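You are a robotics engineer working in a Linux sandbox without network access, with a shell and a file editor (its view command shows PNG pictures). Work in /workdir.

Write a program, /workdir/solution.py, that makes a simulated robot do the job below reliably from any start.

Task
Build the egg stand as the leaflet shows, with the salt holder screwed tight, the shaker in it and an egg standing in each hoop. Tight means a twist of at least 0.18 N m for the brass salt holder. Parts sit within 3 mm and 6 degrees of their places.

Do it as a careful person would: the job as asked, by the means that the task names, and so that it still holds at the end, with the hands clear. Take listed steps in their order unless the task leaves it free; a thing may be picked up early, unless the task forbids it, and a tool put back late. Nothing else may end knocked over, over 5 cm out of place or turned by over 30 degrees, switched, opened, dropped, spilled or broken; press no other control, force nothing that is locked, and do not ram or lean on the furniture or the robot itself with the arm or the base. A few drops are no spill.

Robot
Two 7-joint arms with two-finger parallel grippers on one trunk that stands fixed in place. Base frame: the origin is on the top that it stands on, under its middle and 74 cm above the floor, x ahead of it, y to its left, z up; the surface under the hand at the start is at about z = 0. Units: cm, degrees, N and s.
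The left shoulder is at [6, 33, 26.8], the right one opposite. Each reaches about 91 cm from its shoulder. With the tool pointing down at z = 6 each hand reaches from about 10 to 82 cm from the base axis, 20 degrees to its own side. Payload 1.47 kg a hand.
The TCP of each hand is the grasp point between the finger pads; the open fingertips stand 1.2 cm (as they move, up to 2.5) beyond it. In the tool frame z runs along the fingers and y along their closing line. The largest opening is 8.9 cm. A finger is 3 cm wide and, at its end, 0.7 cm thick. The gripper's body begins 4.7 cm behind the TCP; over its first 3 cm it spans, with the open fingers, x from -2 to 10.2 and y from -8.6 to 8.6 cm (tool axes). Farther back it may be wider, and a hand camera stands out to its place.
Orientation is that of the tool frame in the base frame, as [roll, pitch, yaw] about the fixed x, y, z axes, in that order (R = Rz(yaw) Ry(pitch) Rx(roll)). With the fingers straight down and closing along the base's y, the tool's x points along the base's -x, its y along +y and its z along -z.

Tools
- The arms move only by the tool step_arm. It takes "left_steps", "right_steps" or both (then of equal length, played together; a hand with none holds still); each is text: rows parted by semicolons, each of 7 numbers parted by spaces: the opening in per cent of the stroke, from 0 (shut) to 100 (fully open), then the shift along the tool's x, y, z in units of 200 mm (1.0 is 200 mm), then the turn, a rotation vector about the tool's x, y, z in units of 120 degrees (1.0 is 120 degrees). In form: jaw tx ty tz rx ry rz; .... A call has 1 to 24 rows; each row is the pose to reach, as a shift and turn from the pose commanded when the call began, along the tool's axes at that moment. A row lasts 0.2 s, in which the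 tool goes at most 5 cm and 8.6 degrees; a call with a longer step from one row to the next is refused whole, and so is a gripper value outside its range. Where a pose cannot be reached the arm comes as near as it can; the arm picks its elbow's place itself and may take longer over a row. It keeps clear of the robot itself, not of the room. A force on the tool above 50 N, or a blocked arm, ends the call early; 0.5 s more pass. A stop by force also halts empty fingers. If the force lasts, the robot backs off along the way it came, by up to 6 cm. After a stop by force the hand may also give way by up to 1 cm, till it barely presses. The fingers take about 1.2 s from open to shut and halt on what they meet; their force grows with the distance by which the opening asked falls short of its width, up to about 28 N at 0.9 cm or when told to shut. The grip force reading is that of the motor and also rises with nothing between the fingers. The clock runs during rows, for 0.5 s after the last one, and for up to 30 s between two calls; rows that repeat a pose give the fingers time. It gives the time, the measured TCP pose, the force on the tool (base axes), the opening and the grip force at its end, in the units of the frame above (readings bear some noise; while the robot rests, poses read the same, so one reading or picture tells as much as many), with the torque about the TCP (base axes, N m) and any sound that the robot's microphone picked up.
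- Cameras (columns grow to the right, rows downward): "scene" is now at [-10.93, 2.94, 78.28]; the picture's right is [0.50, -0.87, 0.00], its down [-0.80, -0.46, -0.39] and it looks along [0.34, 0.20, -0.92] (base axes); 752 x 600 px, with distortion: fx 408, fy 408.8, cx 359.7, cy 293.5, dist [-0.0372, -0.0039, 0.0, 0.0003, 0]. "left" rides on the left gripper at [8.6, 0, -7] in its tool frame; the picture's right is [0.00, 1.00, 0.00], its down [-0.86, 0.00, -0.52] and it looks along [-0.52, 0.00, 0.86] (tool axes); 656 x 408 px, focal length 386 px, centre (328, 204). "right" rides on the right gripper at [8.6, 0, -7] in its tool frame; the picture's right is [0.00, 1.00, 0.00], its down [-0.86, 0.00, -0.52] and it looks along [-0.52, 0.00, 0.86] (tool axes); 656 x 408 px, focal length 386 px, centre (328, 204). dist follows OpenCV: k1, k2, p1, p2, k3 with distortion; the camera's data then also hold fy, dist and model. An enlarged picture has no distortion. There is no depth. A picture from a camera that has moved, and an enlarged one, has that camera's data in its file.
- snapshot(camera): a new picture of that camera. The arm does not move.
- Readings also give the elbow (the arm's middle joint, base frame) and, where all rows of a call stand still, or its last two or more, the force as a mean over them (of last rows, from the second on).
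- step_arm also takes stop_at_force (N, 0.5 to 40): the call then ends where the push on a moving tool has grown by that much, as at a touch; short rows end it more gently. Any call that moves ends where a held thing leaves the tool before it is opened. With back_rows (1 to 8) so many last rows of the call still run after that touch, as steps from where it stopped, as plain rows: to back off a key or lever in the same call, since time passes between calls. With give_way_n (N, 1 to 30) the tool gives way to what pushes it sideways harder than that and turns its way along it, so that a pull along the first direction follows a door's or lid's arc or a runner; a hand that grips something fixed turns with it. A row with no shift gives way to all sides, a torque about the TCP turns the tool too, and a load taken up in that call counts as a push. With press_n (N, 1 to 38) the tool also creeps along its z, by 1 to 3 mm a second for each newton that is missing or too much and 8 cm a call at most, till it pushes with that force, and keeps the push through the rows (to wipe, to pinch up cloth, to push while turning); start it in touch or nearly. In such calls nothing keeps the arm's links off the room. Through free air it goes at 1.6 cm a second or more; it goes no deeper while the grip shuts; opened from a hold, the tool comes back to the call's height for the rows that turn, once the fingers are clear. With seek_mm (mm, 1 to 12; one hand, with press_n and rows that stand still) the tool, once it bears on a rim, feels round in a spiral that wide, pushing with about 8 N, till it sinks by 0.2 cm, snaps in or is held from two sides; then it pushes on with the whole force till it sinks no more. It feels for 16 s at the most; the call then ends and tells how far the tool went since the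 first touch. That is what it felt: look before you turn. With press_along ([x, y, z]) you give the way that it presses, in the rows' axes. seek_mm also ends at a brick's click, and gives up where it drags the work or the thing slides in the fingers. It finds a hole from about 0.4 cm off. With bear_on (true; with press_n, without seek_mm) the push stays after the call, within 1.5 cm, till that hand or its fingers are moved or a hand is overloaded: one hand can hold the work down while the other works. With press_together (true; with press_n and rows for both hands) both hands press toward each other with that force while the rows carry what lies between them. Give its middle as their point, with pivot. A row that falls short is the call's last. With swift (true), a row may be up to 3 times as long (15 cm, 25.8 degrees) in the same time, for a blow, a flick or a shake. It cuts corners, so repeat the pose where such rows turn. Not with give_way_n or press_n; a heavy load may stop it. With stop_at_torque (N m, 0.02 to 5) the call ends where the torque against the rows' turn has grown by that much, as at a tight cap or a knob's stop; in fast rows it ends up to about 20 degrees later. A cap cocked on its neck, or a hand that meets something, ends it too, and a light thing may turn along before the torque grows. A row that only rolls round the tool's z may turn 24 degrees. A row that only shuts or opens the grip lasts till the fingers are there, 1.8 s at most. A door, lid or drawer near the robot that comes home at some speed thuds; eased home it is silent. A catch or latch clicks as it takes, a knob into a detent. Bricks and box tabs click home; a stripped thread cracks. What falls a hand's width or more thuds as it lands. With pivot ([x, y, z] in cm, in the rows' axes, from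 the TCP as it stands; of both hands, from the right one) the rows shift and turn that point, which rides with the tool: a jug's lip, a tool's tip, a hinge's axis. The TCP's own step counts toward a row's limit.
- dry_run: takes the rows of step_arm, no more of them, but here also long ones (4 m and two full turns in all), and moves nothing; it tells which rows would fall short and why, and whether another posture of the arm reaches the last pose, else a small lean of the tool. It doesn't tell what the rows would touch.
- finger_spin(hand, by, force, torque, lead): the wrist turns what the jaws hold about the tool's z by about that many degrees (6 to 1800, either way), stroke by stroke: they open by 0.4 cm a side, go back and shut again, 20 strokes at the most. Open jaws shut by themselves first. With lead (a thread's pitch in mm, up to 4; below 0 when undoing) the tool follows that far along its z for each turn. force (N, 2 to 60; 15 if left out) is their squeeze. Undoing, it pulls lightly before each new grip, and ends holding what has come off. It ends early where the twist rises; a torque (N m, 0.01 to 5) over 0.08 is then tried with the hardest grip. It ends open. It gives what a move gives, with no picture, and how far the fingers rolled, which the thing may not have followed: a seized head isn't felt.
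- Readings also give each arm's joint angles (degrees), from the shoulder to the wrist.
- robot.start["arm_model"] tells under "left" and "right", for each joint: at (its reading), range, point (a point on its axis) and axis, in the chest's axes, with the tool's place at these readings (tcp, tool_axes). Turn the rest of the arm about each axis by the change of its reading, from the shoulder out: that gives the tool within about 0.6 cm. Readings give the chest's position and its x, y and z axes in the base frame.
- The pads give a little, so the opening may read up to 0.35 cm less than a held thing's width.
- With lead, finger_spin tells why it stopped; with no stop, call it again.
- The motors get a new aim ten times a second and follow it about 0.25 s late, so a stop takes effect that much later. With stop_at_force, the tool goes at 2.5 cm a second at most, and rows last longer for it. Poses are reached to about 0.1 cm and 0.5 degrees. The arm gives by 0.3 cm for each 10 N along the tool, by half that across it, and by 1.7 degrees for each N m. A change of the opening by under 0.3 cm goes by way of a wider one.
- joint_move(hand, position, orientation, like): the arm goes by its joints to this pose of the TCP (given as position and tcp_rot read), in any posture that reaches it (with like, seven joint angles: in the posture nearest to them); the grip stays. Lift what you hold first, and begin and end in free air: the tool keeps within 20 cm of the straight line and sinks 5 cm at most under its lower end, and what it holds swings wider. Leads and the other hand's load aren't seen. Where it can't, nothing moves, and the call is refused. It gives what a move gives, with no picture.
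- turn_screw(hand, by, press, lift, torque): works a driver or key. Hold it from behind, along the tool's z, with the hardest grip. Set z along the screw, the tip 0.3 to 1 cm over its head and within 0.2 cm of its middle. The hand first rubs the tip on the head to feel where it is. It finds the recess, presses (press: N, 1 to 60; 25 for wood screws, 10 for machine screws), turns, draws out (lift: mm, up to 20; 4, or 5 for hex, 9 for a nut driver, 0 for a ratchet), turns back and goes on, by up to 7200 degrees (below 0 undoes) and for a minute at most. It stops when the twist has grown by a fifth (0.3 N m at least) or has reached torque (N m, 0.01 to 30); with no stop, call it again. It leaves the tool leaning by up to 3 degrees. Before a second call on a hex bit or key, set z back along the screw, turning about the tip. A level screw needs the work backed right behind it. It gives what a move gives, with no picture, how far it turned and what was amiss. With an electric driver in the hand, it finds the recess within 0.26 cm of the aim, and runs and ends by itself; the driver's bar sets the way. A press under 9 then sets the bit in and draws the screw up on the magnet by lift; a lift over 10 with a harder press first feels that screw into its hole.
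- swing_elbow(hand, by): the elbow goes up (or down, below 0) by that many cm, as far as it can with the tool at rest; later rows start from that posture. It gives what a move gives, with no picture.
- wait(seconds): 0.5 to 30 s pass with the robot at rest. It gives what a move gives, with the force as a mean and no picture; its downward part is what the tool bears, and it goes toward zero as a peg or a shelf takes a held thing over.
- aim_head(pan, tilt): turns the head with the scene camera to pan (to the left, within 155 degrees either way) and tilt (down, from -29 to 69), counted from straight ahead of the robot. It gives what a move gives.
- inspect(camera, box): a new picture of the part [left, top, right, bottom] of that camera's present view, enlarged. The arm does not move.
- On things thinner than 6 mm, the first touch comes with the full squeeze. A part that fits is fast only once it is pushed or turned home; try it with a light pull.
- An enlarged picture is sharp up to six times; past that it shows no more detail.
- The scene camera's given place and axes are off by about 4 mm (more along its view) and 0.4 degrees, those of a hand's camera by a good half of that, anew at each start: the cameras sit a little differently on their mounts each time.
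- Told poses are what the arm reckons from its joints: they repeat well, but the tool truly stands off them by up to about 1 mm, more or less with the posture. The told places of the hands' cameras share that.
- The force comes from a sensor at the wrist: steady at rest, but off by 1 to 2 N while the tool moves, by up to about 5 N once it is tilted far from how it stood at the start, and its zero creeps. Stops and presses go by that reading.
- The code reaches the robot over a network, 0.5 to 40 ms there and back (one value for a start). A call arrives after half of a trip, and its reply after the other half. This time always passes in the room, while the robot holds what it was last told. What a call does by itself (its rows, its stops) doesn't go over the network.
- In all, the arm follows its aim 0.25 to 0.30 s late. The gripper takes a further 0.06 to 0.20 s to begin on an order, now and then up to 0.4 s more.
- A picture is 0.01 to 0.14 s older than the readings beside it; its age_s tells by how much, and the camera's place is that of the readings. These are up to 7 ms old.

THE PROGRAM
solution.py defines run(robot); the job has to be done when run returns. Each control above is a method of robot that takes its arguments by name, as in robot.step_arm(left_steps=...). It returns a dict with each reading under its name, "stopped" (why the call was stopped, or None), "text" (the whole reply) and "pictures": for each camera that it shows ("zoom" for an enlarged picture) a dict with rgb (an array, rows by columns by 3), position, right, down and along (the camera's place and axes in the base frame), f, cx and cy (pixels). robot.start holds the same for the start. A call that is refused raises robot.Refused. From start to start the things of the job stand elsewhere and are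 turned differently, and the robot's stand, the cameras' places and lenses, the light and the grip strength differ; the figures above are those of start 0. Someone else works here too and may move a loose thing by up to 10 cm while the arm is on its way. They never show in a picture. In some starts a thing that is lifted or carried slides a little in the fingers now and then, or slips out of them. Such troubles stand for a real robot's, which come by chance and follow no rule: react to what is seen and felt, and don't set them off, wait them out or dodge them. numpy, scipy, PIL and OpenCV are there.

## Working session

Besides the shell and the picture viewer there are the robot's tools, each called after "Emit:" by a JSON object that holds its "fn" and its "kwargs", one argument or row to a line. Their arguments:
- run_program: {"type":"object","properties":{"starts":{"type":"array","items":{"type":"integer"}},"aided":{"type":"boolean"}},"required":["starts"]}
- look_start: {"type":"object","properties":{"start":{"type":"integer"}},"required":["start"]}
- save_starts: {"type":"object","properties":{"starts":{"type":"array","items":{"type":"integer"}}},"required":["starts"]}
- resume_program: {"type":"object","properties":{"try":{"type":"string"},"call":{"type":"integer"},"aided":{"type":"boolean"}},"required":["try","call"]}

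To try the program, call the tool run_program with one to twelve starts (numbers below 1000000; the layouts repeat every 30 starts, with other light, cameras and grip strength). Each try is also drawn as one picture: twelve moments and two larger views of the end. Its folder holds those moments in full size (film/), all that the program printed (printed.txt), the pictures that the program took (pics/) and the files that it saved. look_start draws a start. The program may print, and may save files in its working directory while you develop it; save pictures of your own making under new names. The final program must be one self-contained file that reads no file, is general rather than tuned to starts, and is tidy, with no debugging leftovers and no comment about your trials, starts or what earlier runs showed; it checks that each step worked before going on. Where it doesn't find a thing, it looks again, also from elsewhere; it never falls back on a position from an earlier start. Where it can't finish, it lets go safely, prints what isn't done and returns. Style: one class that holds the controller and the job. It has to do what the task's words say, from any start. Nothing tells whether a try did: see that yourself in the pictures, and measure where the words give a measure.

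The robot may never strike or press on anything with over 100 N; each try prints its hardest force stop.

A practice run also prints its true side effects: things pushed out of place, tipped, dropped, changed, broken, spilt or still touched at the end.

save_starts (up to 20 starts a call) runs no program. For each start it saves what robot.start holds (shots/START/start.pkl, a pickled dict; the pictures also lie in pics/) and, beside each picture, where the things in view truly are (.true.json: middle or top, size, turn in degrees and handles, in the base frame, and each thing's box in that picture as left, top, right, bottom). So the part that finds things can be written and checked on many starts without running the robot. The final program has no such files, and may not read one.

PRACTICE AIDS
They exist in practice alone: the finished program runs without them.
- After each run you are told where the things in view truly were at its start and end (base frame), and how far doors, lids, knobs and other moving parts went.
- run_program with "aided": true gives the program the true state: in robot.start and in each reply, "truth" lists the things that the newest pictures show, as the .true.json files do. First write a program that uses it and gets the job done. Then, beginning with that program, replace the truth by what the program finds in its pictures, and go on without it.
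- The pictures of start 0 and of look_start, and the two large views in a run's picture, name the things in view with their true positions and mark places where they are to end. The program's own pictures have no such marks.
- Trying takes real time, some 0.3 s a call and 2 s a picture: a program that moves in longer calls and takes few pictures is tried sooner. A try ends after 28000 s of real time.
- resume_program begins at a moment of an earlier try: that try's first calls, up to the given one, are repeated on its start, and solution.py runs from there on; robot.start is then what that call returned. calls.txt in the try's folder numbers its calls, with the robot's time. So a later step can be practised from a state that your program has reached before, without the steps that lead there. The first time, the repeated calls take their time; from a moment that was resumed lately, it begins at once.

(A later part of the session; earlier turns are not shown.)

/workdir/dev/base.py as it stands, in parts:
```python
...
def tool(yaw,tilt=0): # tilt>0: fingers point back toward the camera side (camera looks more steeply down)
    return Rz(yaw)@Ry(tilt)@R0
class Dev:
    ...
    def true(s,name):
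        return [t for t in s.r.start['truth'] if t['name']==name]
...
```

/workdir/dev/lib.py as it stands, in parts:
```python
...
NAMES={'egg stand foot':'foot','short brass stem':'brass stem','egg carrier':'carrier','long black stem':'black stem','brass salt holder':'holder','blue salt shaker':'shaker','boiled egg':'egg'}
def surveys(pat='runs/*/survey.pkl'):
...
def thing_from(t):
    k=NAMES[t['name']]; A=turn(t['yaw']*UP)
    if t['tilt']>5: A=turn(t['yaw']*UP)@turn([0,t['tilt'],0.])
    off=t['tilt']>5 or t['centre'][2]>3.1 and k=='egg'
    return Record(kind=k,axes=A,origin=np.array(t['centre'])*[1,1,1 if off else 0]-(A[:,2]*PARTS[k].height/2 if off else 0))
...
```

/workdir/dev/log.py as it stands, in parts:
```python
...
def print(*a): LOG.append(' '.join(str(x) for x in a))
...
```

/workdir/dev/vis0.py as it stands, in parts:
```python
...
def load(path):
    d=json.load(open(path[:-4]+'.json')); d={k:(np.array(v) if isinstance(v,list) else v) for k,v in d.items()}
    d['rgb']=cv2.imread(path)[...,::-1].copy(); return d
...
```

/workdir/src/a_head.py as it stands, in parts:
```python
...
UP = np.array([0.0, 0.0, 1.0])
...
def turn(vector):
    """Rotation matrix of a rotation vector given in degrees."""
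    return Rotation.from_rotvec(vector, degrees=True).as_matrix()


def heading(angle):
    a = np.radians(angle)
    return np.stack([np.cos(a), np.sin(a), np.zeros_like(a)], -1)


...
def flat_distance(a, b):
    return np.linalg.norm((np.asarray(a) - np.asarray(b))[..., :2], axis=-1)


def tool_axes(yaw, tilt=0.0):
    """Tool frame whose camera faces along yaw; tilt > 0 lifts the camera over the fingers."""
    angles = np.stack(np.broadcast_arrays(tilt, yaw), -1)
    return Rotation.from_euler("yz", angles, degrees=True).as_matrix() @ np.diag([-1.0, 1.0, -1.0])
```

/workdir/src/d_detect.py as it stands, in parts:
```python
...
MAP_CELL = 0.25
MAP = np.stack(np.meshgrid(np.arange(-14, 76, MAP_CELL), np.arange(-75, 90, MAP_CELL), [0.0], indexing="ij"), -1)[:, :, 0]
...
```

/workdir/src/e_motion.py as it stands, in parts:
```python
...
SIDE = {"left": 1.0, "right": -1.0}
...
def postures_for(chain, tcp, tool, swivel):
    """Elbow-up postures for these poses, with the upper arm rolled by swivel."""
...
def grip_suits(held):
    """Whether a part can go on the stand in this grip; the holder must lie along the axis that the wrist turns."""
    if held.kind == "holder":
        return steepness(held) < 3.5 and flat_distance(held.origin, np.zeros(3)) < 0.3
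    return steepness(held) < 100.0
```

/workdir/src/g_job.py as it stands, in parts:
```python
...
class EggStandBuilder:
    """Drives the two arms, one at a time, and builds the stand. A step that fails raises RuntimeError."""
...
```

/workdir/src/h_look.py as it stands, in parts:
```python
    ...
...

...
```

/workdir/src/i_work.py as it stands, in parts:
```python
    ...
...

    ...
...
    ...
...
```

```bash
                if self.reach_any(arm, tcps, tools, np.array([0, 3, 3])) is not None:
                    taken.append(self.picture(arm))
            if arm.wood is None and taken:
                arm.wood = table_colour(taken)
                for view in taken:
                    paint(view, arm.wood)
            views += taken
        return views

    def get_bearings(self):
        """Finds the foot and the leaflet, maps the table, puts the cameras right and notes the parts."""
        for arm in self.arms:
            self.glide(arm, self.pose(arm)[0] * [1, 1, 0] + 40.0 * UP, step=4.0)
        views, feet = [], []
        while self.leaflet is None:
            if self.surveys == 3:
                raise RuntimeError("the foot and its leaflet are not to be seen")
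            views += self.overview()
            feet = [foot for foot in find_things(views, ["foot"], None) if foot.score > 0.55]
            self.leaflet = find_leaflet(views, feet[0].origin) if feet else None
        self.stand = feet[0]
        self.note_things(views)
        self.map_table(views)
        for arm in sorted(self.arms, key=lambda a: a.parked):
            self.calibrate(arm)
        for view in views:
            set_mount(view, view.arm.mount)
        self.note_things(views)
        if self.unseen():
            self.survey(views)

    def calibrate(self, arm):
        """Finds how a hand's camera sits on its mount, from pictures of the foot all round."""
        for _ in range(3):
            views = self.views_of(self.stand.origin + 11.7 * UP, 16.7, [0.0], arms=[arm])
            origin, support = self.stand.origin, 0.0
            for reach in (1.5, 0.4):
                origin, _, support = fit_shape(views, PARTS["foot"].bodies, origin, self.stand.axes,
                                               [1, 1, 0.02, 0, 0, 0], reach, mount=arm.mount)
            if support > 0.7 and len(views) > 1:
                self.stand.origin = origin
                return
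            arm.mount[:] = 0.0
            self.find_stand(self.views_of(self.stand.origin, 40.0, [15.0, 31.0], arms=[arm]))
        print(f"The {arm.name} camera could not be checked against the foot.")

    def map_table(self, views):
        """Notes where other things stand on the table; those away from the job's parts are taken to be tall."""
        bare, seen = bare_table(views)
        covered = (bare < 0.5) | ~seen
        self.to_clutter = MAP_CELL * ndimage.distance_transform_edt(
            ~ndimage.binary_opening(covered & ~self.near_parts(1.5), iterations=2))
        back, side, _ = np.moveaxis((MAP - self.leaflet.origin) @ self.leaflet.axes, -1, 0)
        covered &= (back < -3.0) | (np.abs(side) > LEAFLET_WIDTH / 2 + 12.0)
        covered &= flat_distance(MAP[..., None, :], np.vstack([SHOULDERS, np.zeros(3)])).min(-1) > 13.0
        self.tall = covered & (MAP[..., 0] > -6.0)
        self.clear_tall()

    def near_parts(self, reach):
        return np.any([flat_distance(MAP, middle_of(thing)) < PARTS[thing.kind].radius + reach for thing in self.things()], 0)

    def clear_tall(self):
        self.tall = ndimage.binary_opening(self.tall & ~self.near_parts(14.0), iterations=8)
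        self.to_tall = MAP_CELL * ndimage.distance_transform_edt(~self.tall) if self.tall.any() else np.full(MAP.shape[:2], 99.0)

    def wanted(self, kind):
        """How many parts of a kind are not on the stand yet."""
        return len(SPOTS[kind]) - sum(thing.kind == kind for thing in self.fitted)

    def unseen(self):
        """Whether some part is neither on the stand, nor in a hand, nor known to lie about."""
        known = [thing.kind for thing in self.loose + [arm.held for arm in self.arms] if thing is not None]
        return any(known.count(kind) < self.wanted(kind) for kind in SPOTS)

    def note_things(self, views, kept=(), least=0.3):
        """Renews the list of loose parts from some views, besides those kept."""
        for view in views:
            blank_out(view, [thing for thing in self.on_stand() if thing.kind != "carrier"])
        found = find_things(views, [kind for kind in SPOTS if self.wanted(kind)], self.leaflet)
        for thing in found:
            thing.score *= 0.8 ** sum(other.kind == thing.kind and overlap(thing, other) for other in self.refuted)
        found = [thing for thing in found if thing.score > least and not any(overlap(thing, other) for other in kept)]
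        self.loose = []
        for thing in sorted([*kept, *found], key=lambda thing: -thing.score):
            if thing.score > 0.65 or sum(other.kind == thing.kind for other in self.loose) < self.wanted(thing.kind):
                self.loose.append(thing)

    def survey(self, views=()):
        """Looks over the whole table again."""
        views = [*views, *self.overview()]
        self.find_stand(views)
        self.note_things(views, [thing for thing in self.loose if middle_of(thing)[2] > 5.0])
        self.clear_tall()

    def look_again(self, kind):
        """Looks from several sides at the place in doubt, and over the table if a part stays unseen."""
        place, self.doubt = self.doubt * [1, 1, 0], None
        holding = any(arm.held is not None for arm in self.arms)
        views = self.views_of(place, 38.0, [10.0, 20.0, 31.0])
        if flat_distance(place, self.stand.origin) < 20.0 and self.find_stand(views) and not holding:
            self.loose = [thing for thing in self.loose if middle_of(thing)[2] < 5.0]
            for seat in self.seats(kind):
                self.review(views, kind, seat.spot)
        if not holding:
            kept = [t for t in self.loose if flat_distance(middle_of(t), place) > 14.0 or middle_of(t)[2] > 5.0]
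            self.note_things(views, kept, least=0.55)
            self.clear_tall()
            if self.unseen():
                self.survey()

    def stand_bodies(self):
        """The foot and all that is on it, as bodies in the foot's frame."""
        return PARTS["foot"].bodies + [Record(**{**vars(body), "at": body.at + thing.origin})
                                       for thing in self.fitted for body in PARTS[thing.kind].bodies]

    def fit_stand(self, views, origin):
        """Notes how the stand stands near origin, if the views bear it out; tells whether they do."""
        bodies, spin = self.stand_bodies(), 3.0 * (self.wanted("carrier") == 0)
        spread, origin = [0.3, 0.3, 0.08, 0, 0, spin], origin * [1, 1, 0]
        fit = fit_shape(views, bodies, origin, self.stand.axes, spread, 0.35)
        if fit[2] < 0.65:
            twists = np.arange(-27.0, 30.0, 6.0)[:, None] * UP if spin else [np.zeros(3)]
            fit = max(fit, search_shape(views, bodies, origin, self.stand.axes, twists, 1.5, spread), key=lambda f: f[2])
        if fit[2] > 0.45:
            self.stand.origin, self.stand.axes = fit[:2]
        return fit[2] > 0.45

    def find_stand(self, views):
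        """Finds the stand in views from some way off, even if it has been moved; tells whether it did."""
        views = sorted(views, key=lambda view: angle_between(self.stand.origin - view.eye, view.axes[:, 2]))[:3]
        if self.fit_stand(views, self.stand.origin):
            return True
        for view in views:
            shift, _ = best_shift(view, PARTS["foot"].bodies[:1], self.stand.origin, self.stand.axes, 11.0)
            if self.fit_stand(views, on_level(view, project(view, self.stand.origin) + shift, 0.0)):
                return True
        return False

    def check_stand(self, view):
        if view.arm.held is not None:
            view = past(view, thing_balls(from_frame(view.arm.held, view.tcp, view.tool)))
        if not self.fit_stand([view], self.stand.origin):
            self.doubt = self.stand.origin
            raise RuntimeError("the stand is not where it was")

    def check_grip(self, arm, view):
        """Finds how the held thing sits in the fingers now; tells whether the view shows it."""
        held = from_frame(arm.held, view.tcp, view.tool)
        bodies, at, spin = PARTS[held.kind].bodies, GRIPS[held.kind].at, 3.0 * (held.kind == "carrier")
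        fit = fit_shape([view], bodies, held.origin, held.axes, [0.2, 0.05, 0.1, 0.7, 2.0, spin], 0.25, view.tool, at)
        if fit[2] < 0.85:
            twists = [pitch * view.tool[:, 1] + yaw * held.axes[:, 2] for pitch in (0, -7, 7, -14, 14, -22, 22)
                      for yaw in (range(-24, 25, 6) if spin and abs(pitch) < 10 else [0])]
            slid = search_shape([view], bodies, held.origin, held.axes, twists, 1.0, [0.4, 0.05, 0.4, 2.0, 5.0, spin], view.tool, at)
            fit = slid if slid[2] > fit[2] + 0.06 else fit
        if fit[2] > 0.4:
            arm.held = in_frame(Record(kind=held.kind, origin=fit[0], axes=fit[1]), view.tcp, view.tool)
        return fit[2] > 0.4

    def review(self, views, kind, spot):
        """Looks for a part at a spot of the stand and notes it as fitted, or as loose if it sits badly."""
        due = Record(kind=kind, origin=self.stand.origin + self.stand.axes @ spot, axes=self.stand.axes)
        others = [ball for thing in self.on_stand() if thing.kind != "carrier" and thing.origin[2] > 7.0 - 3.0 * (kind == "egg")
                  and (kind == "egg" or kind == "shaker") for ball in thing_balls(thing)]
        views, bodies = [past(view, others) for view in views], PARTS[kind].bodies
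        lean = {"egg": 8.0, "shaker": 2.0, "holder": 2.0}.get(kind, 0.0)
        spread = [0.15, 0.15, 0.3, lean, lean, 3.0 * (kind == "carrier")]
        fit = fit_shape(views, bodies, due.origin, due.axes, spread, 0.5, pivot=2.0)
        if kind == "carrier" and fit[2] < 0.65:
            twists = np.arange(-27.0, 30.0, 6.0)[:, None] * UP
            fit = max(fit, search_shape(views, bodies, due.origin, due.axes, twists, 0.3, spread), key=lambda f: f[2])
        seen = Record(kind=kind, origin=fit[0], axes=fit[1], support=fit[2])
        colour = float(likeness(views, seen, apart=False)[0])
        seen.score = math.sqrt(seen.support) * colour
        off = np.linalg.norm(middle_of(seen) - middle_of(due))
        if seen.score > 0.45 and seen.support > 0.4 and off < 0.35 and tilt_of(seen) < 4.0 and (kind != "holder" or self.tight):
            if kind == "carrier":
                self.stand.axes = seen.axes
            self.fitted.append(Record(kind=kind, origin=spot, axes=np.eye(3)))
        elif kind in ("egg", "shaker", "holder") and seen.score > 0.45:
            self.loose.append(seen)
        return seen
E
cat > src/i_work.py <<'E'

    # ------------------------------------------------------------ planning

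    def seats(self, kind):
        """The places on the stand where a part of this kind is still wanted."""
        return [Record(place=self.stand.origin + self.stand.axes @ spot, hover=HOVER[kind], spot=spot) for spot in SPOTS[kind]
                if all(np.linalg.norm(spot - thing.origin) > 1.0 for thing in self.fitted)]

    def table_seats(self, kind, near):
        """Some bare places on the table, with room round them, to set a part down on."""
        room = np.min([self.to_clutter, self.to_tall - 6.0]
                      + [flat_distance(MAP, middle_of(thing)) - PARTS[thing.kind].radius - 3.0 * (thing is self.stand)
                         for thing in self.things()], 0) - PARTS[kind].radius
        handy = (MAP[..., 0] > 16.0) & (MAP[..., 0] < 48.0) & (np.abs(MAP[..., 1]) < 58.0) & (room > 2.0)
        score = handy * (20.0 + room.clip(0, 7.0) - flat_distance(MAP, near) / 8 - np.abs(MAP[..., 0] - 30.0) / 5)
        return [Record(place=place, hover=7.0, spot=None) for _, place in peaks(score, 1.0, 4.0, 5)]

    def rate_placing(self, arm, held, seat):
        """Ways to lower a held thing onto a seat, each from a pose that shows it: paths, tool frames, costs, postures."""
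        held = footing(held) if seat.spot is None else held
        tools = upright_frames(held, bearing(self.stand.axes[:, 0]))
        paths = (seat.place - tools @ held.origin)[:, None] + np.linspace(seat.hover - seat.place[2], 0.0, 6)[:, None] * UP
        target = np.array([*seat.place[:2], ROD_TOP - 1.0 if seat.hover > ROD_TOP else seat.place[2]])
        paths = np.concatenate([(paths[:, 0] + aimed_shift(paths[:, 0], tools, target))[:, None], paths], 1)
        return (paths, tools, *self.rate(arm, paths, tools, GRIPS[held.kind].width + 0.7))

    def grips(self, thing, suits):
        """All ways to grip a thing that are in reach and that suit, the easiest first."""
        options = []
        for pose in [thing] + [flipped(thing)] * ("stem" in thing.kind and tilt_of(thing) > 60.0):
            tools = grip_frames(pose)
            paths = approach_paths(grip_places(pose, tools), tools)
            helds = [in_frame(pose, path[-1], tool) for path, tool in zip(paths, tools)]
            good = np.flatnonzero([suits(held) for held in helds])
            for arm, margin, extra in ((arm, *way) for arm in self.arms for way in ((1.6, 0.0), (0.8, 1.5)) if len(good)):
                opening = GRIPS[thing.kind].width + margin
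                costs, postures = self.rate(arm, paths[good], tools[good], opening, ignore=thing)
                costs += angle_between(-tools[good, :, 2], UP) / 30 + ramp(tools[good, 2, 0], 0.0, -0.5) / 2
                options += [Record(arm=arm, thing=thing, pose=pose, held=helds[i], path=paths[i], tool=tools[i], opening=opening,
                                   posture=posture, cost=cost + extra + 0.4 * arm.parked)
                            for i, cost, posture in zip(good, costs, postures) if np.isfinite(cost)]
        return sorted(options, key=lambda option: option.cost)

    def plan(self, thing, seats, suits):
        """The best way to take a thing so that it can be put on one of the seats, or None."""
        best, placing = None, {}
        for option in self.grips(thing, suits) if seats else ():
            if best is not None and option.cost + 0.3 > best.cost:
                break
            key = (option.arm.name, *np.round(8 * option.held.axes[:, 2]))
            if key not in placing:
                placing[key] = min(self.rate_placing(option.arm, option.held, seat)[2].min() for seat in seats)
            option.cost += placing[key] + min(steepness(option.held), 90.0) / 90
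            if np.isfinite(option.cost) and (best is None or option.cost < best.cost):
                best = option
        return best

    def choose(self, kind):
        """A plan to take a part of this kind: straight to the stand if that can be, else to a better place on the table."""
        things = sorted((t for t in self.loose if t.kind == kind), key=lambda t: (middle_of(t)[2] < 5.0, -t.score))
        plans = []
        for thing in things:
            plans += filter(None, [self.plan(thing, self.seats(kind), grip_suits)])
            if plans and (plans[-1].cost < 5.0 or middle_of(thing)[2] > 5.0):
                break
        for thing in things if all(plan.cost > 9.0 for plan in plans) else ():
            plan = self.plan(thing, self.table_seats(kind, thing.origin), lambda held: steepness(held) < 65.0 or tilt_of(thing) > 120.0)
            if plan is not None:
                plan.cost += 4.0
                plans.append(plan)
                break
        if not plans:
            self.doubt = things[0].origin if things else self.stand.origin
            raise RuntimeError(f"there is no way to take the {kind}" if things else f"the {kind} is not to be seen")
        return min(plans, key=lambda plan: plan.cost)

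    # ------------------------------------------------------------ picking

    def refute(self, thing):
        self.loose = [other for other in self.loose if other is not thing]
        self.refuted.append(thing)
        self.doubt = middle_of(thing)
        raise RuntimeError(f"the {thing.kind} is not where it was seen")

    def study(self, thing):
        """Finds from close by how a thing lies or leans."""
        seen = examine(self.views_of(middle_of(thing), 19.0, [-15.0, 0.0, 15.0], radius=PARTS[thing.kind].radius + 2.5), thing)
        if seen.score < 0.4:
            self.refute(thing)
        vars(thing).update(vars(seen), studied=True)

    def sight(self, view, plan):
        """Checks in a close view that a thing is as the plan has it, and notes what differs; tells whether the plan holds."""
        thing = plan.thing
        seen = locate([view], [plan.pose])
        if seen is None or seen.score < 0.45:
            self.refute(thing)
        if thing.kind == "egg" and not getattr(thing, "studied", False):
            free = settle([view], seen, 0.3, free=True)
            seen = free if tilt_of(free) > 8.0 and free.support > seen.support else seen
        shift = np.linalg.norm(middle_of(seen) - middle_of(thing))
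        vars(thing).update(vars(seen), studied=getattr(thing, "studied", False) and shift < 0.8)
        return shift < 0.8 and (thing.studied or tilt_of(thing) < 1.0)

    def fetch(self, kind):
        """Takes a part of this kind in hand, or learns what it needs to try again."""
        plan = self.choose(kind)
        arm, thing, grip = plan.arm, plan.thing, GRIPS[kind]
        if tilt_of(thing) > 1.0 and not getattr(thing, "studied", False):
            return self.study(thing)
        self.park(self.other(arm))
        self.set_jaws(arm, plan.opening)
        self.shunned.append((arm.name, plan.path[-1], plan.tool))
        if not self.travel(arm, plan.posture, plan.path[0], plan.tool):
            return None
        before = plan.pose.axes
        if not self.sight(self.picture(arm), plan):
            del self.shunned[-1]
            return None
        tool = thing.axes @ before.T @ plan.tool
        path = approach_paths(grip_places(thing, tool[None]), tool[None])[0]
        if not self.can_glide(arm, path, tool):
            return None
        self.glide(arm, path[0], tool)
        arm.way_out, self.doubt = [path[-2], path[0]], middle_of(thing)
        if not self.glide(arm, path[-2:], tool, step=0.5, stop_at_force=5.0):
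            if np.linalg.norm(self.pose(arm)[0] - path[-1]) > 0.5:
                raise RuntimeError(f"the hand met something on its way to the {kind}")
            self.glide(arm, self.pose(arm)[0] + 0.1 * UP)
        del self.shunned[-1]
        self.set_jaws(arm, grip.width - grip.squeeze)
        if not arm.opening + 0.2 < self.reading(arm, "width") < grip.width + 0.4:
            self.set_jaws(arm, plan.opening)
            raise RuntimeError(f"the fingers did not close on the {kind}")
        arm.held, arm.puts, self.doubt = in_frame(thing, *self.pose(arm)), 0, None
        arm.held.origin[1] -= (arm.held.origin + grip.at * arm.held.axes[:, 2])[1]
        self.loose = [other for other in self.loose if other is not thing]
        self.withdraw(arm)
        return None

    # ------------------------------------------------------------ placing

    def carry(self, arm, seats):
        """Brings the held thing over the easiest of some seats; gives that seat and the way down, or None."""
        rated = [self.rate_placing(arm, arm.held, seat) for seat in seats]
        paths, tools, costs, postures = (np.concatenate(column) for column in zip(*rated))
        best = self.go_to_any(arm, paths[:, 0], tools, costs, postures)
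        return None if best is None else (seats[best * len(seats) // len(paths)], paths[best])

    def base(self, arm, on_table):
        return footing(arm.held) if on_table else arm.held

    def lower(self, arm, place, height, step, force):
        """Brings the held thing, upright over a place, to where its underside is at height; tells whether it met nothing."""
        held, tool = self.base(arm, place[2] < 1.0), self.aim(arm)[1]
        tool = shortest_turn(tool @ held.axes[:, 2], UP) @ tool
        return self.glide(arm, [*place[:2], height] - tool @ held.origin, tool, step, stop_at_force=force)

    def underside(self, arm, place):
        return from_frame(self.base(arm, place[2] < 1.0), *self.pose(arm)).origin[2]

    def ease_down(self, arm, place, unloaded, height, enough, step, force):
        """Lowers toward height till the underside is below enough; after each touch place gives way to the push."""
        for again in range(5):
            self.lower(arm, place, height, step, force + again)
            if self.underside(arm, place) < enough:
                return
            push = self.felt(arm) - unloaded
            place[:2] += GIVE * push[:2].clip(-5.0, 5.0)
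            self.check_grip(arm, self.picture(arm))
            if self.underside(arm, place) < enough:
                return
            self.lower(arm, place, self.underside(arm, place) + 0.08, 0.1, 10.0)
        raise RuntimeError(f"the {arm.held.kind} does not go down")

    def come_over(self, arm, place, hover, height):
        """Brings the held thing over a place and down to height, and checks its grip there; gives the force at rest."""
        arm.way_out = [self.pose(arm)[0] + 2.0 * UP]
        clear = self.lower(arm, place, hover, 1.0, 6.0)
        arm.way_out.insert(0, self.pose(arm)[0])
        clear = clear and self.lower(arm, place, height, 0.5, 5.0)
        self.check_grip(arm, self.picture(arm))
        if not (clear and self.lower(arm, place, height, 0.2, 5.0)):
            raise RuntimeError(f"the hand met something while it brought the {arm.held.kind}")
        return self.felt(arm)

    def release(self, arm):
        """Lets go and goes straight up; gives the thing as it was left."""
        thing, arm.held = from_frame(arm.held, *self.pose(arm)), None
        self.set_jaws(arm, GRIPS[thing.kind].width + 0.7)
        return thing

    def put(self, arm):
        """Puts the held part on the stand, or on the table if its grip is of no use for that."""
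        kind, planned = arm.held.kind, arm.held
        arm.puts += 1
        way = self.carry(arm, self.seats(kind)) if arm.puts <= 3 and grip_suits(planned) else None
        if way is None:
            return self.set_down(arm)
        seat, path = way
        view = self.picture(arm)
        if not self.check_grip(arm, view):
            return self.set_down(arm)
        self.check_stand(view)
        place = self.stand.origin + self.stand.axes @ seat.spot
        if (not grip_suits(arm.held) or angle_between(planned.axes[:, 2], arm.held.axes[:, 2]) > 4.0
                or np.linalg.norm(place - seat.place) > 0.6):
            return None
        self.shunned.append((arm.name, path[-1], view.tool))
        unloaded = self.come_over(arm, place, seat.hover, ROD_TOP + 0.6 if kind in ON_ROD else {"shaker": 16.2, "egg": 6.2}[kind])
        if kind == "holder":
            if not grip_suits(arm.held):
                return self.withdraw(arm)
            self.ease_down(arm, place, unloaded, place[2], THREAD_START, 0.08, 3.0)
            self.screw(arm)
        else:
            if kind in ON_ROD:
                self.ease_down(arm, place, unloaded, ROD_TOP - 0.9, ROD_TOP - 0.5, 0.1, 6.0)
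                place[:2] += GIVE * (self.felt(arm) - unloaded)[:2].clip(-5.0, 5.0)
            if kind != "egg":
                self.ease_down(arm, place, unloaded, place[2] + 0.6, place[2] + 0.9, 0.4, 7.0)
            self.ease_down(arm, place, unloaded, place[2] - 0.5, place[2] + 0.3, 0.08, 2.0)
            left = self.release(arm)
            if kind == "carrier":
                self.stand.axes = turn(bearing(left.axes[:, 0]) * UP)
        del self.shunned[-1]
        self.withdraw(arm)
        self.confirm(arm, kind, seat.spot)
        return None

    def screw(self, arm):
        """Turns the holder down its thread till the wrist feels that it is tight."""
        arm.held, stopped = None, None
        for _ in range(6):
            stopped = self.call(arm, "finger_spin", hand=arm.name, by=720, lead=THREAD_PITCH_MM, torque=TIGHT, force=15)
            if stopped:
                break
        self.tight = "torque asked for" in (stopped or "")
        arm.aim, arm.opening = None, float(self.reading(arm, "width"))

    def confirm(self, arm, kind, spot):
        """Checks that a part just let go sits on the stand as it should."""
        self.doubt, count = self.stand.origin, len(self.fitted)
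        views, loose = [self.picture(arm)], list(self.loose)
        for _ in range(2):
            self.loose = list(loose)
            self.fit_stand(views, self.stand.origin)
            seen = self.review(views, kind, spot)
            if len(self.fitted) > count or len(views) > 1:
                break
            views = self.views_of(middle_of(seen), 19.0, [-15.0, 0.0])
        if len(self.fitted) == count and len(self.loose) == len(loose):
            raise RuntimeError(f"the {kind} is not in its place")
        self.doubt = None

    def set_down(self, arm):
        """Stands or lays the held thing on a bare place of the table."""
        seats = self.table_seats(arm.held.kind, self.pose(arm)[0])
        way = self.carry(arm, seats) if seats else None
        if way is None:
            raise RuntimeError(f"there is no room to set the {arm.held.kind} down")
        place = way[0].place.copy()
        self.check_grip(arm, self.picture(arm))
        unloaded = self.come_over(arm, place, way[0].hover, 1.5)
        self.ease_down(arm, place, unloaded, -0.6, 0.4, 0.1, 2.0)
        thing = self.release(arm)
        pose = resting_poses(thing.kind, middle_of(thing), bearing(thing.axes[:, 0]))[0] if tilt_of(thing) < 20.0 else thing
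        self.loose.append(Record(**vars(pose), score=1.0))
        self.withdraw(arm)

    # ------------------------------------------------------------ the whole job

    def install(self, kind):
        """Brings one more part of this kind to the stand, trying again after whatever goes wrong."""
        wanted, setbacks = self.wanted(kind), 0
        for _ in range(40):
            try:
                for arm in self.arms:
                    self.withdraw(arm)
                holding = [arm for arm in self.arms if arm.held is not None]
                if self.doubt is not None:
                    self.look_again(kind)
                elif holding:
                    self.put(holding[0])
                else:
                    self.fetch(kind)
            except (RuntimeError, self.robot.Refused) as setback:
                print(f"Setback: {setback}.")
                setbacks += 1
            if self.wanted(kind) < wanted:
                return
            if setbacks > 10:
                break
        raise RuntimeError(f"the {kind} could not be fitted")

    def inspect_stand(self):
        """Looks at the finished stand from all sides, and takes off the list what does not sit well."""
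        views = self.views_of(self.stand.origin + 9.0 * UP, 25.0, [-15.0, 0.0], count=4)
        self.find_stand(views)
        for thing in [thing for thing in self.fitted if thing.kind in ("egg", "shaker")]:
            self.fitted = [other for other in self.fitted if other is not thing]
            self.review(views, thing.kind, thing.origin)
        if self.unseen():
            self.doubt = self.stand.origin

    def let_go(self):
        """Leaves both hands empty and out of the way."""
        for arm in sorted(self.arms, key=lambda a: a.parked):
            for step in (self.withdraw, self.set_down, self.lay_down, self.withdraw, self.park):
                try:
                    if arm.held is not None or step in (self.withdraw, self.park):
                        step(arm)
                except (RuntimeError, self.robot.Refused) as setback:
                    print(f"Setback: {setback}.")

    def lay_down(self, arm):
        """Lowers the held thing where it is till it rests on something, and lets go."""
        tcp = self.pose(arm)[0]
        arm.way_out = [tcp + 2.0 * UP]
        self.glide(arm, tcp * [1, 1, 0], step=0.3, stop_at_force=4.0)
        self.release(arm)

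    def build(self):
        try:
            self.get_bearings()
            for _ in range(4):
                for kind in SPOTS:
                    while self.wanted(kind):
                        self.install(kind)
                self.inspect_stand()
                if not any(self.wanted(kind) for kind in SPOTS):
                    break
        except (RuntimeError, self.robot.Refused) as reason:
            print(f"Giving up: {reason}.")
        self.let_go()
        left = [f"{self.wanted(kind)} x {kind}" for kind in SPOTS if self.wanted(kind)]
        print(f"Not fitted: {', '.join(left)}." if left else "The egg stand is built.")


def run(robot):
    EggStandBuilder(robot).build()
E
rm src/h_work.py; ls src
```

```text
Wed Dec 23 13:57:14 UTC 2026
a_head.py
b_shapes.py
c_vision.py
d_detect.py
e_motion.py
g_job.py
h_look.py
i_work.py
```

```bash
cd /workdir && cat > dev/plan_test.py <<'E'
exec(open('dev/lib.py').read())
exec(compile(''.join(open(f).read() for f in sorted(glob.glob('src/[g-z]_*.py'))),'job','exec'))
import time
def layouts():
    S={s%30:T for s,vs,T,d in surveys()}
    for s in range(30):
        T=S.get(s)
        if T is None:
            T=[]
            for f in glob.glob(f'shots/{s}/pics/*.true.json'):
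                d=json.load(open(f)); d=d if isinstance(d,list) else d['things']
                for t in d:
                    if not any(u['name']==t['name'] and flat_distance(u['centre'],t['centre'])<1 for u in T): T.append(t)
        yield s,T
def setup(s,T):
    st=pickle.load(open(f'shots/{s}/start.pkl','rb')); b=EggStandBuilder(Record(start=st))
    th=[Record(**vars(thing_from(t)),score=1.0) for t in T if t['name'] in NAMES]; b.stand=[t for t in th if t.kind=='foot'][0]; b.loose=[t for t in th if t.kind!='foot']
    L=[t for t in T if t['name']=='egg stand leaflet'][0]; b.leaflet=Record(origin=np.array([*L['centre'][:2],0])-9.65*heading(L['yaw']+90.),axes=turn((L['yaw']+90.)*UP))
    b.to_tall[:]=50
    cl=np.zeros(MAP.shape[:2],bool)
    for t in T:
        if t['name'] not in NAMES and 'leaflet' not in t['name']:
            q=(MAP-t['centre'])@turn(t['yaw']*UP); cl|=(abs(q[...,0])<t['size'][0]/2)&(abs(q[...,1])<t['size'][1]/2)
    b.to_clutter=MAP_CELL*ndimage.distance_transform_edt(~cl)
    for a in b.arms:
        sd=SIDE[a.name]; q,_=postures_for(a.chain,np.array([[21.,sd*75,40]]),tool_axes(np.array([-20.*sd])),0); b.now[a.name+'_joint angles']=q[0]; b.now[a.name+'_width']=8.89
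    return b
if __name__=='__main__':
  only=[int(a) for a in sys.argv[1:]]
  for s,T in layouts():
    if only and s not in only: continue
    b=setup(s,T); out=[]; t0=time.time()
    for k in SPOTS:
        while b.wanted(k) and any(t.kind==k for t in b.loose):
            try: p=b.choose(k)
            except RuntimeError: out.append(f'{k[:5]}:NONE'); b.loose=[t for t in b.loose if t.kind!=k]; continue
            tl=np.degrees(np.arcsin(-p.tool[2,0])); seats=b.seats(k); c=[b.rate_placing(p.arm,p.held,x)[2].min() if grip_suits(p.held) else np.inf for x in seats]
            out.append(f'{k[:3]}{p.arm.name[0].upper()}{p.cost:.1f}'+(f't{tl:.0f}' if abs(tl)>1 else '')+('' if np.isfinite(min(c)) else 'VIA'))
            b.loose=[t for t in b.loose if t is not p.thing]; b.fitted.append(Record(kind=k,origin=seats[np.argmin(c)].spot,axes=np.eye(3)))
    print(s,f'{time.time()-t0:.0f}s',' '.join(out),flush=True)
E
export OMP_NUM_THREADS=1 OPENBLAS_NUM_THREADS=1; (timeout 550 python3 dev/plan_test.py $(seq 0 14) > /tmp/pa.txt 2>&1 & timeout 550 python3 dev/plan_test.py $(seq 15 29) > /tmp/pb.txt 2>&1; wait); cat /tmp/pa.txt /tmp/pb.txt
```

```text
0 12s braR2.9t-30 carL2.8t8 blaR2.0t-15 holL2.7 shaL2.7t-30 eggR2.9t-15 eggR2.9t-15 eggR2.8t-15 eggL3.5t30 eggL4.4t30 eggL8.6t30
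1 16s braR2.9t30 carR1.3t-8 blaL2.8t30 holR6.9t30VIA shaR3.8t-30 eggR2.9t-15 eggL2.2t15 eggL3.0t15 eggR2.1t15 eggR2.6t15 eggL8.9t15
2 14s braR2.4t-30 carR1.8t8 blaL2.2t15 holL1.9 shaR1.7 eggR3.2t30 eggR1.8t-15 eggR2.8t-15 eggL2.7t15 eggL4.4t15 eggR6.3t-45
3 13s braR2.6t-30 carL1.1 blaL1.6t-15 holL0.8 shaR1.1 eggR2.0t-15 eggL2.4t15 eggR2.0t15 eggR3.3t30 eggL1.8t-15 eggL3.0t-15
4 17s braL3.0t30 carR1.6t8 blaR2.0t15 holL2.2 shaR1.1 eggL1.7t-15 eggR3.1t30 eggR2.0t-15 eggL4.6t-60 eggL2.9t15 eggL8.9t-60
5 14s braL2.9t30 carL1.1 blaR1.7t-15 holL0.8 shaR1.2 eggL2.9t-30 eggL2.0t-15 eggR2.0t-15 eggR2.9t15 eggL1.8t-15 eggR2.9t-15
6 14s braR2.5t-30 carR1.1 blaR0.9 holR2.1 shaL2.2 eggR1.8t-15 eggL2.5t15 eggL2.7t15 eggR4.1t-30 eggL3.8t15 eggR4.5t-45
7 15s braR2.5t-30 carL1.3 blaL1.1 holR0.8 shaL1.1 eggL1.8t-15 eggR2.6t-15 eggR3.3t30 eggL1.9t-15 eggL2.4t15 eggL4.1t15
8 14s braR2.5t-30 carR1.3t-8 blaR0.9 holL1.6 shaR3.0t30 eggR1.8t-15 eggR1.9t-15 eggR1.9t-15 eggL2.1t-15 eggL3.5t15 eggL8.0t15
9 15s braL3.5t30 carL2.7t-8 blaR2.0t15 holL6.7t30VIA shaR2.1 eggR2.1t-15 eggR3.3t-30 eggL3.7t30 eggL3.9t15 eggR3.9t30 eggR2.8t-15
10 19s braR2.5t-30 carR1.1 blaR1.2 holR1.7 shaR1.1 eggR2.7t-30 eggR1.8t-15 eggL1.9t15 eggL2.3t-15 eggR4.9t30 eggL8.4t-60
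11 16s braL2.5t-30 carL1.2 blaL1.8t-15 holR0.8 shaR2.0 eggL1.7t-15 eggR2.0t-15 eggR1.9t-15 eggL2.1t-15 eggL2.5t15 eggR2.5t-15
12 14s braL2.6t-30 carR2.6t8 blaL1.0 holL0.8 shaL1.4 eggR1.8t-15 eggR2.0t15 eggR2.3t15 eggL1.8t-15 eggL1.8t-15 eggL3.2t15
13 10s braR2.5t-30 carR1.1 blaR1.9t15 holR1.4 eggR2.6t15 eggL2.5t15 eggL3.7t15 eggL3.6t-30
14 12s braR2.5t-30 carL1.3t-8 holL1.0 shaR1.1 eggR3.0t-30 eggL2.0t-15 eggL2.0t-15 eggR1.8t-15 eggR3.7t-30 eggL2.9t15
15 13s carR3.8t8 blaL1.0 holL0.8 shaL1.1 eggR2.3t15 eggL3.0t15 eggR3.2t30 eggL2.4t15 eggL3.2t15 eggL2.5t-15
16 11s braR3.3t-30 carL1.2 blaL1.7t-15 shaR1.0 eggR1.8t-15 eggL2.0t15 eggR1.8t-15 eggL1.8t-15 eggR3.0t15
17 13s braR2.6t-30 carR1.1 blaR1.4 holL2.2 shaR1.1 eggR4.9t-45 eggL3.6t30 eggL2.3t15 eggR3.0t15 eggL2.7t15 eggL4.0t-15
18 16s braL2.6t-30 carL1.1 blaL1.8t-15 holL6.1t15VIA shaR1.1 eggL1.8t-15 eggL1.7t-15 eggR1.8t-15 eggL2.5t-15 eggR2.5t15 eggR7.3t30VIA
19 15s braL2.5t-30 carL1.3t-8 blaL1.1 holL6.0t15VIA shaR2.0t-15 eggR2.1t-15 eggL1.9t-15 eggR2.5t15 eggL2.2t15 eggR2.7t15 eggL2.5t-15
20 11s braR2.9t-30 carL1.1 blaR1.1 holL0.8 eggR1.5 eggR3.0t30 eggR1.1 eggR1.2 eggR2.1 eggL1.8
21 15s braL2.5t-30 carL1.3t-8 blaL0.9 shaL1.0 eggR2.2t15 eggL1.8t-15 eggL1.8t-15 eggL1.8t-15 eggL2.4t15 eggR2.6t-15
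22 13s braR2.6t-30 carL1.3t-8 blaL1.1 holL0.8 shaL1.3 eggL1.9t-15 eggR1.8t-15 eggL1.9t-15 eggL3.5t30 eggR2.4t15 eggL2.5t-15
23 15s braL2.4t-30 carR1.3t-8 blaR0.9 holL1.7 shaR1.6 eggL2.2t-15 eggL1.9t15 eggR2.3t15 eggL2.1t15 eggR1.9t-15
24 12s braL2.9t30 carR1.1 blaR1.0 holL2.1 shaR1.1 eggR2.6t15 eggR1.8t-15 eggL2.0t15 eggR3.2t-15 eggL3.2t30
25 15s braL3.1t-30 carL1.1 blaR1.4 holL0.8 shaL2.0t-15 eggR1.9t-15 eggR1.9t-15 eggL2.0t-15 eggL2.6t15 eggR3.1t30 eggR2.8t15
26 20s braR2.8t-30 carL1.1 blaR1.5 holL5.5t-15VIA shaL2.0 eggR1.8t-15 eggL1.7t-15 eggR1.8t-15 eggR2.5t-15 eggR2.6t-15 eggR2.7t-15
27 12s braL2.5t-30 carL1.1 blaL1.7 shaL0.8 eggR1.8t-15 eggR2.1t15 eggR2.1t15 eggL1.8t-15
28 9s braR2.5t-30 carL1.3t-8 holL1.4 shaR1.1 eggL1.9t-15 eggR2.3t-15 eggR1.8t-15 eggL6.3t-60
29 15s braL3.1t-30 carL1.4t-8 blaL2.7t15 shaL2.3t15 eggR3.0t-30 eggR1.8t-15 eggL1.9t-15 eggL2.4t15 eggR2.7t15 eggL2.9t15
```

```bash
cd /workdir && ls && wc -l src/*.py dev/* && cat dev/log.py
```

```text
dev
pics
runs
shots
solution.py
src
start0
view
    60 src/a_head.py
   102 src/b_shapes.py
   206 src/c_vision.py
   304 src/d_detect.py
   251 src/e_motion.py
   255 src/g_job.py
   241 src/h_look.py
   341 src/i_work.py
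    72 dev/base.py
    78 dev/bundle.py
    33 dev/collect.py
    19 dev/follow.py
    33 dev/kin.py
    71 dev/lib.py
    83 dev/log.py
     9 dev/mont.py
    40 dev/plan_test.py
    23 dev/shape_data.py
    16 dev/t1.py
    18 dev/t2.py
    12 dev/t3.py
    12 dev/t4.py
    29 dev/t5.py
    15 dev/t6.py
     2 dev/t6.sh
    18 dev/t7.py
    14 dev/vis0.py
  2357 total


# ======== development wrapper
import pickle, time, traceback, copy
np.set_printoptions(precision=2, suppress=True, linewidth=200)
NAMES={'egg stand foot':'foot','short brass stem':'brass stem','egg carrier':'carrier','long black stem':'black stem','brass salt holder':'holder','blue salt shaker':'shaker','boiled egg':'egg'}
import builtins
LOG=[]
def print(*a): LOG.append(' '.join(str(x) for x in a))
def brief(t): return None if t is None else dict(kind=t.kind,origin=np.array(t.origin),axes=np.array(t.axes))
class Spy:
    def __init__(s,robot): s.r=robot; s.start=robot.start; s.Refused=robot.Refused; s.truth=None; s.pic=None; s.n=0; s.all={}; s.last=dict(robot.start)
    def __getattr__(s,name):
        def f(**kw):
            s.n+=1
            try: r=getattr(s.r,name)(**kw)
            except s.Refused as e: print(s.n,'REFUSED',name,e,np.round(kw.get('like',0)),np.round(kw.get('position',0)),'from',s.last.get(kw.get('hand','left')+'_joint angles'),s.last.get(kw.get('hand','left')+'_position')); raise
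            s.last.update(r)
            if name in('snapshot','inspect'):
                s.truth=r.get('truth'); s.pic=list(r['pictures'].values())[0]
                for t in s.truth or []: s.all[(t['name'],tuple(t['centre']))]=t
            elif name=='dry_run':
                if 'fall short' in r['text']: print(s.n,'DRY',r['text'][:300])
            else:
                h=kw.get('hand') or ('left' if 'left_steps' in kw else 'right')
                lim={k:v for k,v in kw.items() if k not in('hand','left_steps','right_steps','position','orientation','like')}
                if name!='joint_move' or r['stopped']:
                    print(f"   {s.n} t{r['time']:.0f} {name} {h[0]} {lim or ''} p{r[h+'_position']} F{r.get(h+'_mean force') or r[h+'_force']} M{r[h+'_moment']} w{r[h+'_width']} g{r[h+'_finger_force']} {(r['stopped'] or '')[:95]}")
                if name=='joint_move':
                    d=np.abs(np.array(r[h+'_joint angles'])-kw['like']).max()
                    if d>8 and abs(kw['like'][1])>8: print(s.n,'POSTURE',np.round(kw['like']),r[h+'_joint angles'])
                extra=[l for l in r['text'].split('\n') if not l.startswith(('left_','right_','time','chest','head','truth','['))and l.strip()]
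                if extra and (name not in('step_arm','joint_move') or any('sound' in l or 'hear' in l for l in extra)): print('      >',' | '.join(extra)[:500])
            return r
        return f
class Dev(EggStandBuilder):
    shots=[]
    def picture(s,arm,*a,**k):
        v=super().picture(arm,*a,**k)
        import sys
        s.shots.append(dict(n=s.robot.n,by=sys._getframe(1).f_code.co_name,pic=s.robot.pic,tcp=v.tcp,tool=v.tool,width=v.width,hand=arm.name,mount=arm.mount.copy(),wood=arm.wood,
            truth=s.robot.truth,held=brief(arm.held),stand=brief(s.stand),fitted=[brief(t) for t in s.fitted],loose=[brief(t) for t in s.loose],leaflet=s.leaflet and vars(s.leaflet)))
        return v
    def versus(s,thing):
        m=middle_of(thing); T=[t for t in s.robot.truth or [] if NAMES.get(t['name'])==thing.kind]
        out=f'{thing.kind} {m} tilt {tilt_of(thing):.1f}'
        if not T: return out
        t=min(T,key=lambda t:np.linalg.norm(m-t['centre'])); return out+f" err {m-t['centre']} truetilt {t['tilt']}"
    def calibrate(s,arm):
        r=super().calibrate(arm); print('calib',arm.name,arm.mount,r,s.versus(s.stand)); return r
    def sight(s,views,thing):
        r=super().sight(views,thing); print('sight',r and s.versus(r),r and f'sup {r.support:.2f} score {r.score:.2f}'); return r
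    def check_grip(s,arm,view):
        b=copy.deepcopy(arm.held); r=super().check_grip(arm,view)
        if arm.held is not None: print('grip',s.versus(from_frame(arm.held,view.tcp,view.tool)),'moved',middle_of(arm.held)-middle_of(b),f'turned {angle_between(arm.held.axes[:,2],b.axes[:,2]):.1f}',r)
        return r
    def check_stand(s,view):
        r=super().check_stand(view); print('stand',s.versus(s.stand),f'yaw {bearing(s.stand.axes[:,0]):.1f}',r,[(t['name'][:9],t['centre'],t['tilt'],t['yaw']) for t in s.robot.truth or [] if s.fitted and (NAMES.get(t['name'])=='foot' or NAMES.get(t['name'])==s.fitted[-1].kind and flat_distance(t['centre'],s.stand.origin+s.stand.axes@s.fitted[-1].origin)<2)]); return r
    def pick(s,plan,thing):
        print(f'PICK {thing.kind} {thing.origin} {plan.arm.name} cost {plan.cost:.1f} tilt {np.degrees(np.arcsin(plan.tool[2,0])):.0f} yaw {bearing(plan.tool[:,1])-90:.0f} q {np.round(plan.posture)}')
        r=super().pick(plan,thing); print(' picked',r); return r
    def find_way(s,arm,goal):
        r=super().find_way(arm,goal)
        if r is None: print('NO WAY',arm.name,s.reading(arm,'joint angles'),np.round(goal))
        return r
    def survey(s):
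        super().survey()
        if TRUE_SURVEY and s.robot.all:
            T=[]
            for t in s.robot.all.values():
                if t['name'] in NAMES and NAMES[t['name']]!='foot' and not any(u['name']==t['name'] and flat_distance(u['centre'],t['centre'])<1 for u in T): T.append(t)
            s.loose=[]
            for t in T:
                k=NAMES[t['name']]; A=turn(t['yaw']*UP)@turn([0,t['tilt'],0.]); o=np.array(t['centre'])-A[:,2]*PARTS[k].height/2
                s.loose.append(Record(kind=k,origin=o*[1,1,t['tilt']>0 or o[2]>0.2],axes=A,score=1.))
        print('survey',[(t.kind,np.round(middle_of(t)[:2]).tolist(),round(t.score,2),round(tilt_of(t))) for t in s.loose])
TRUE_SURVEY=True
def run(robot):
    d=Dev(Spy(robot))
    try: d.build()
    except Exception: print(traceback.format_exc())
    finally:
        print('end t',d.now['time'],'cpu',time.process_time()); pickle.dump(d.shots,open('shots.pkl','wb')); open('log.txt','w').write('\n'.join(LOG)+'\n')
```

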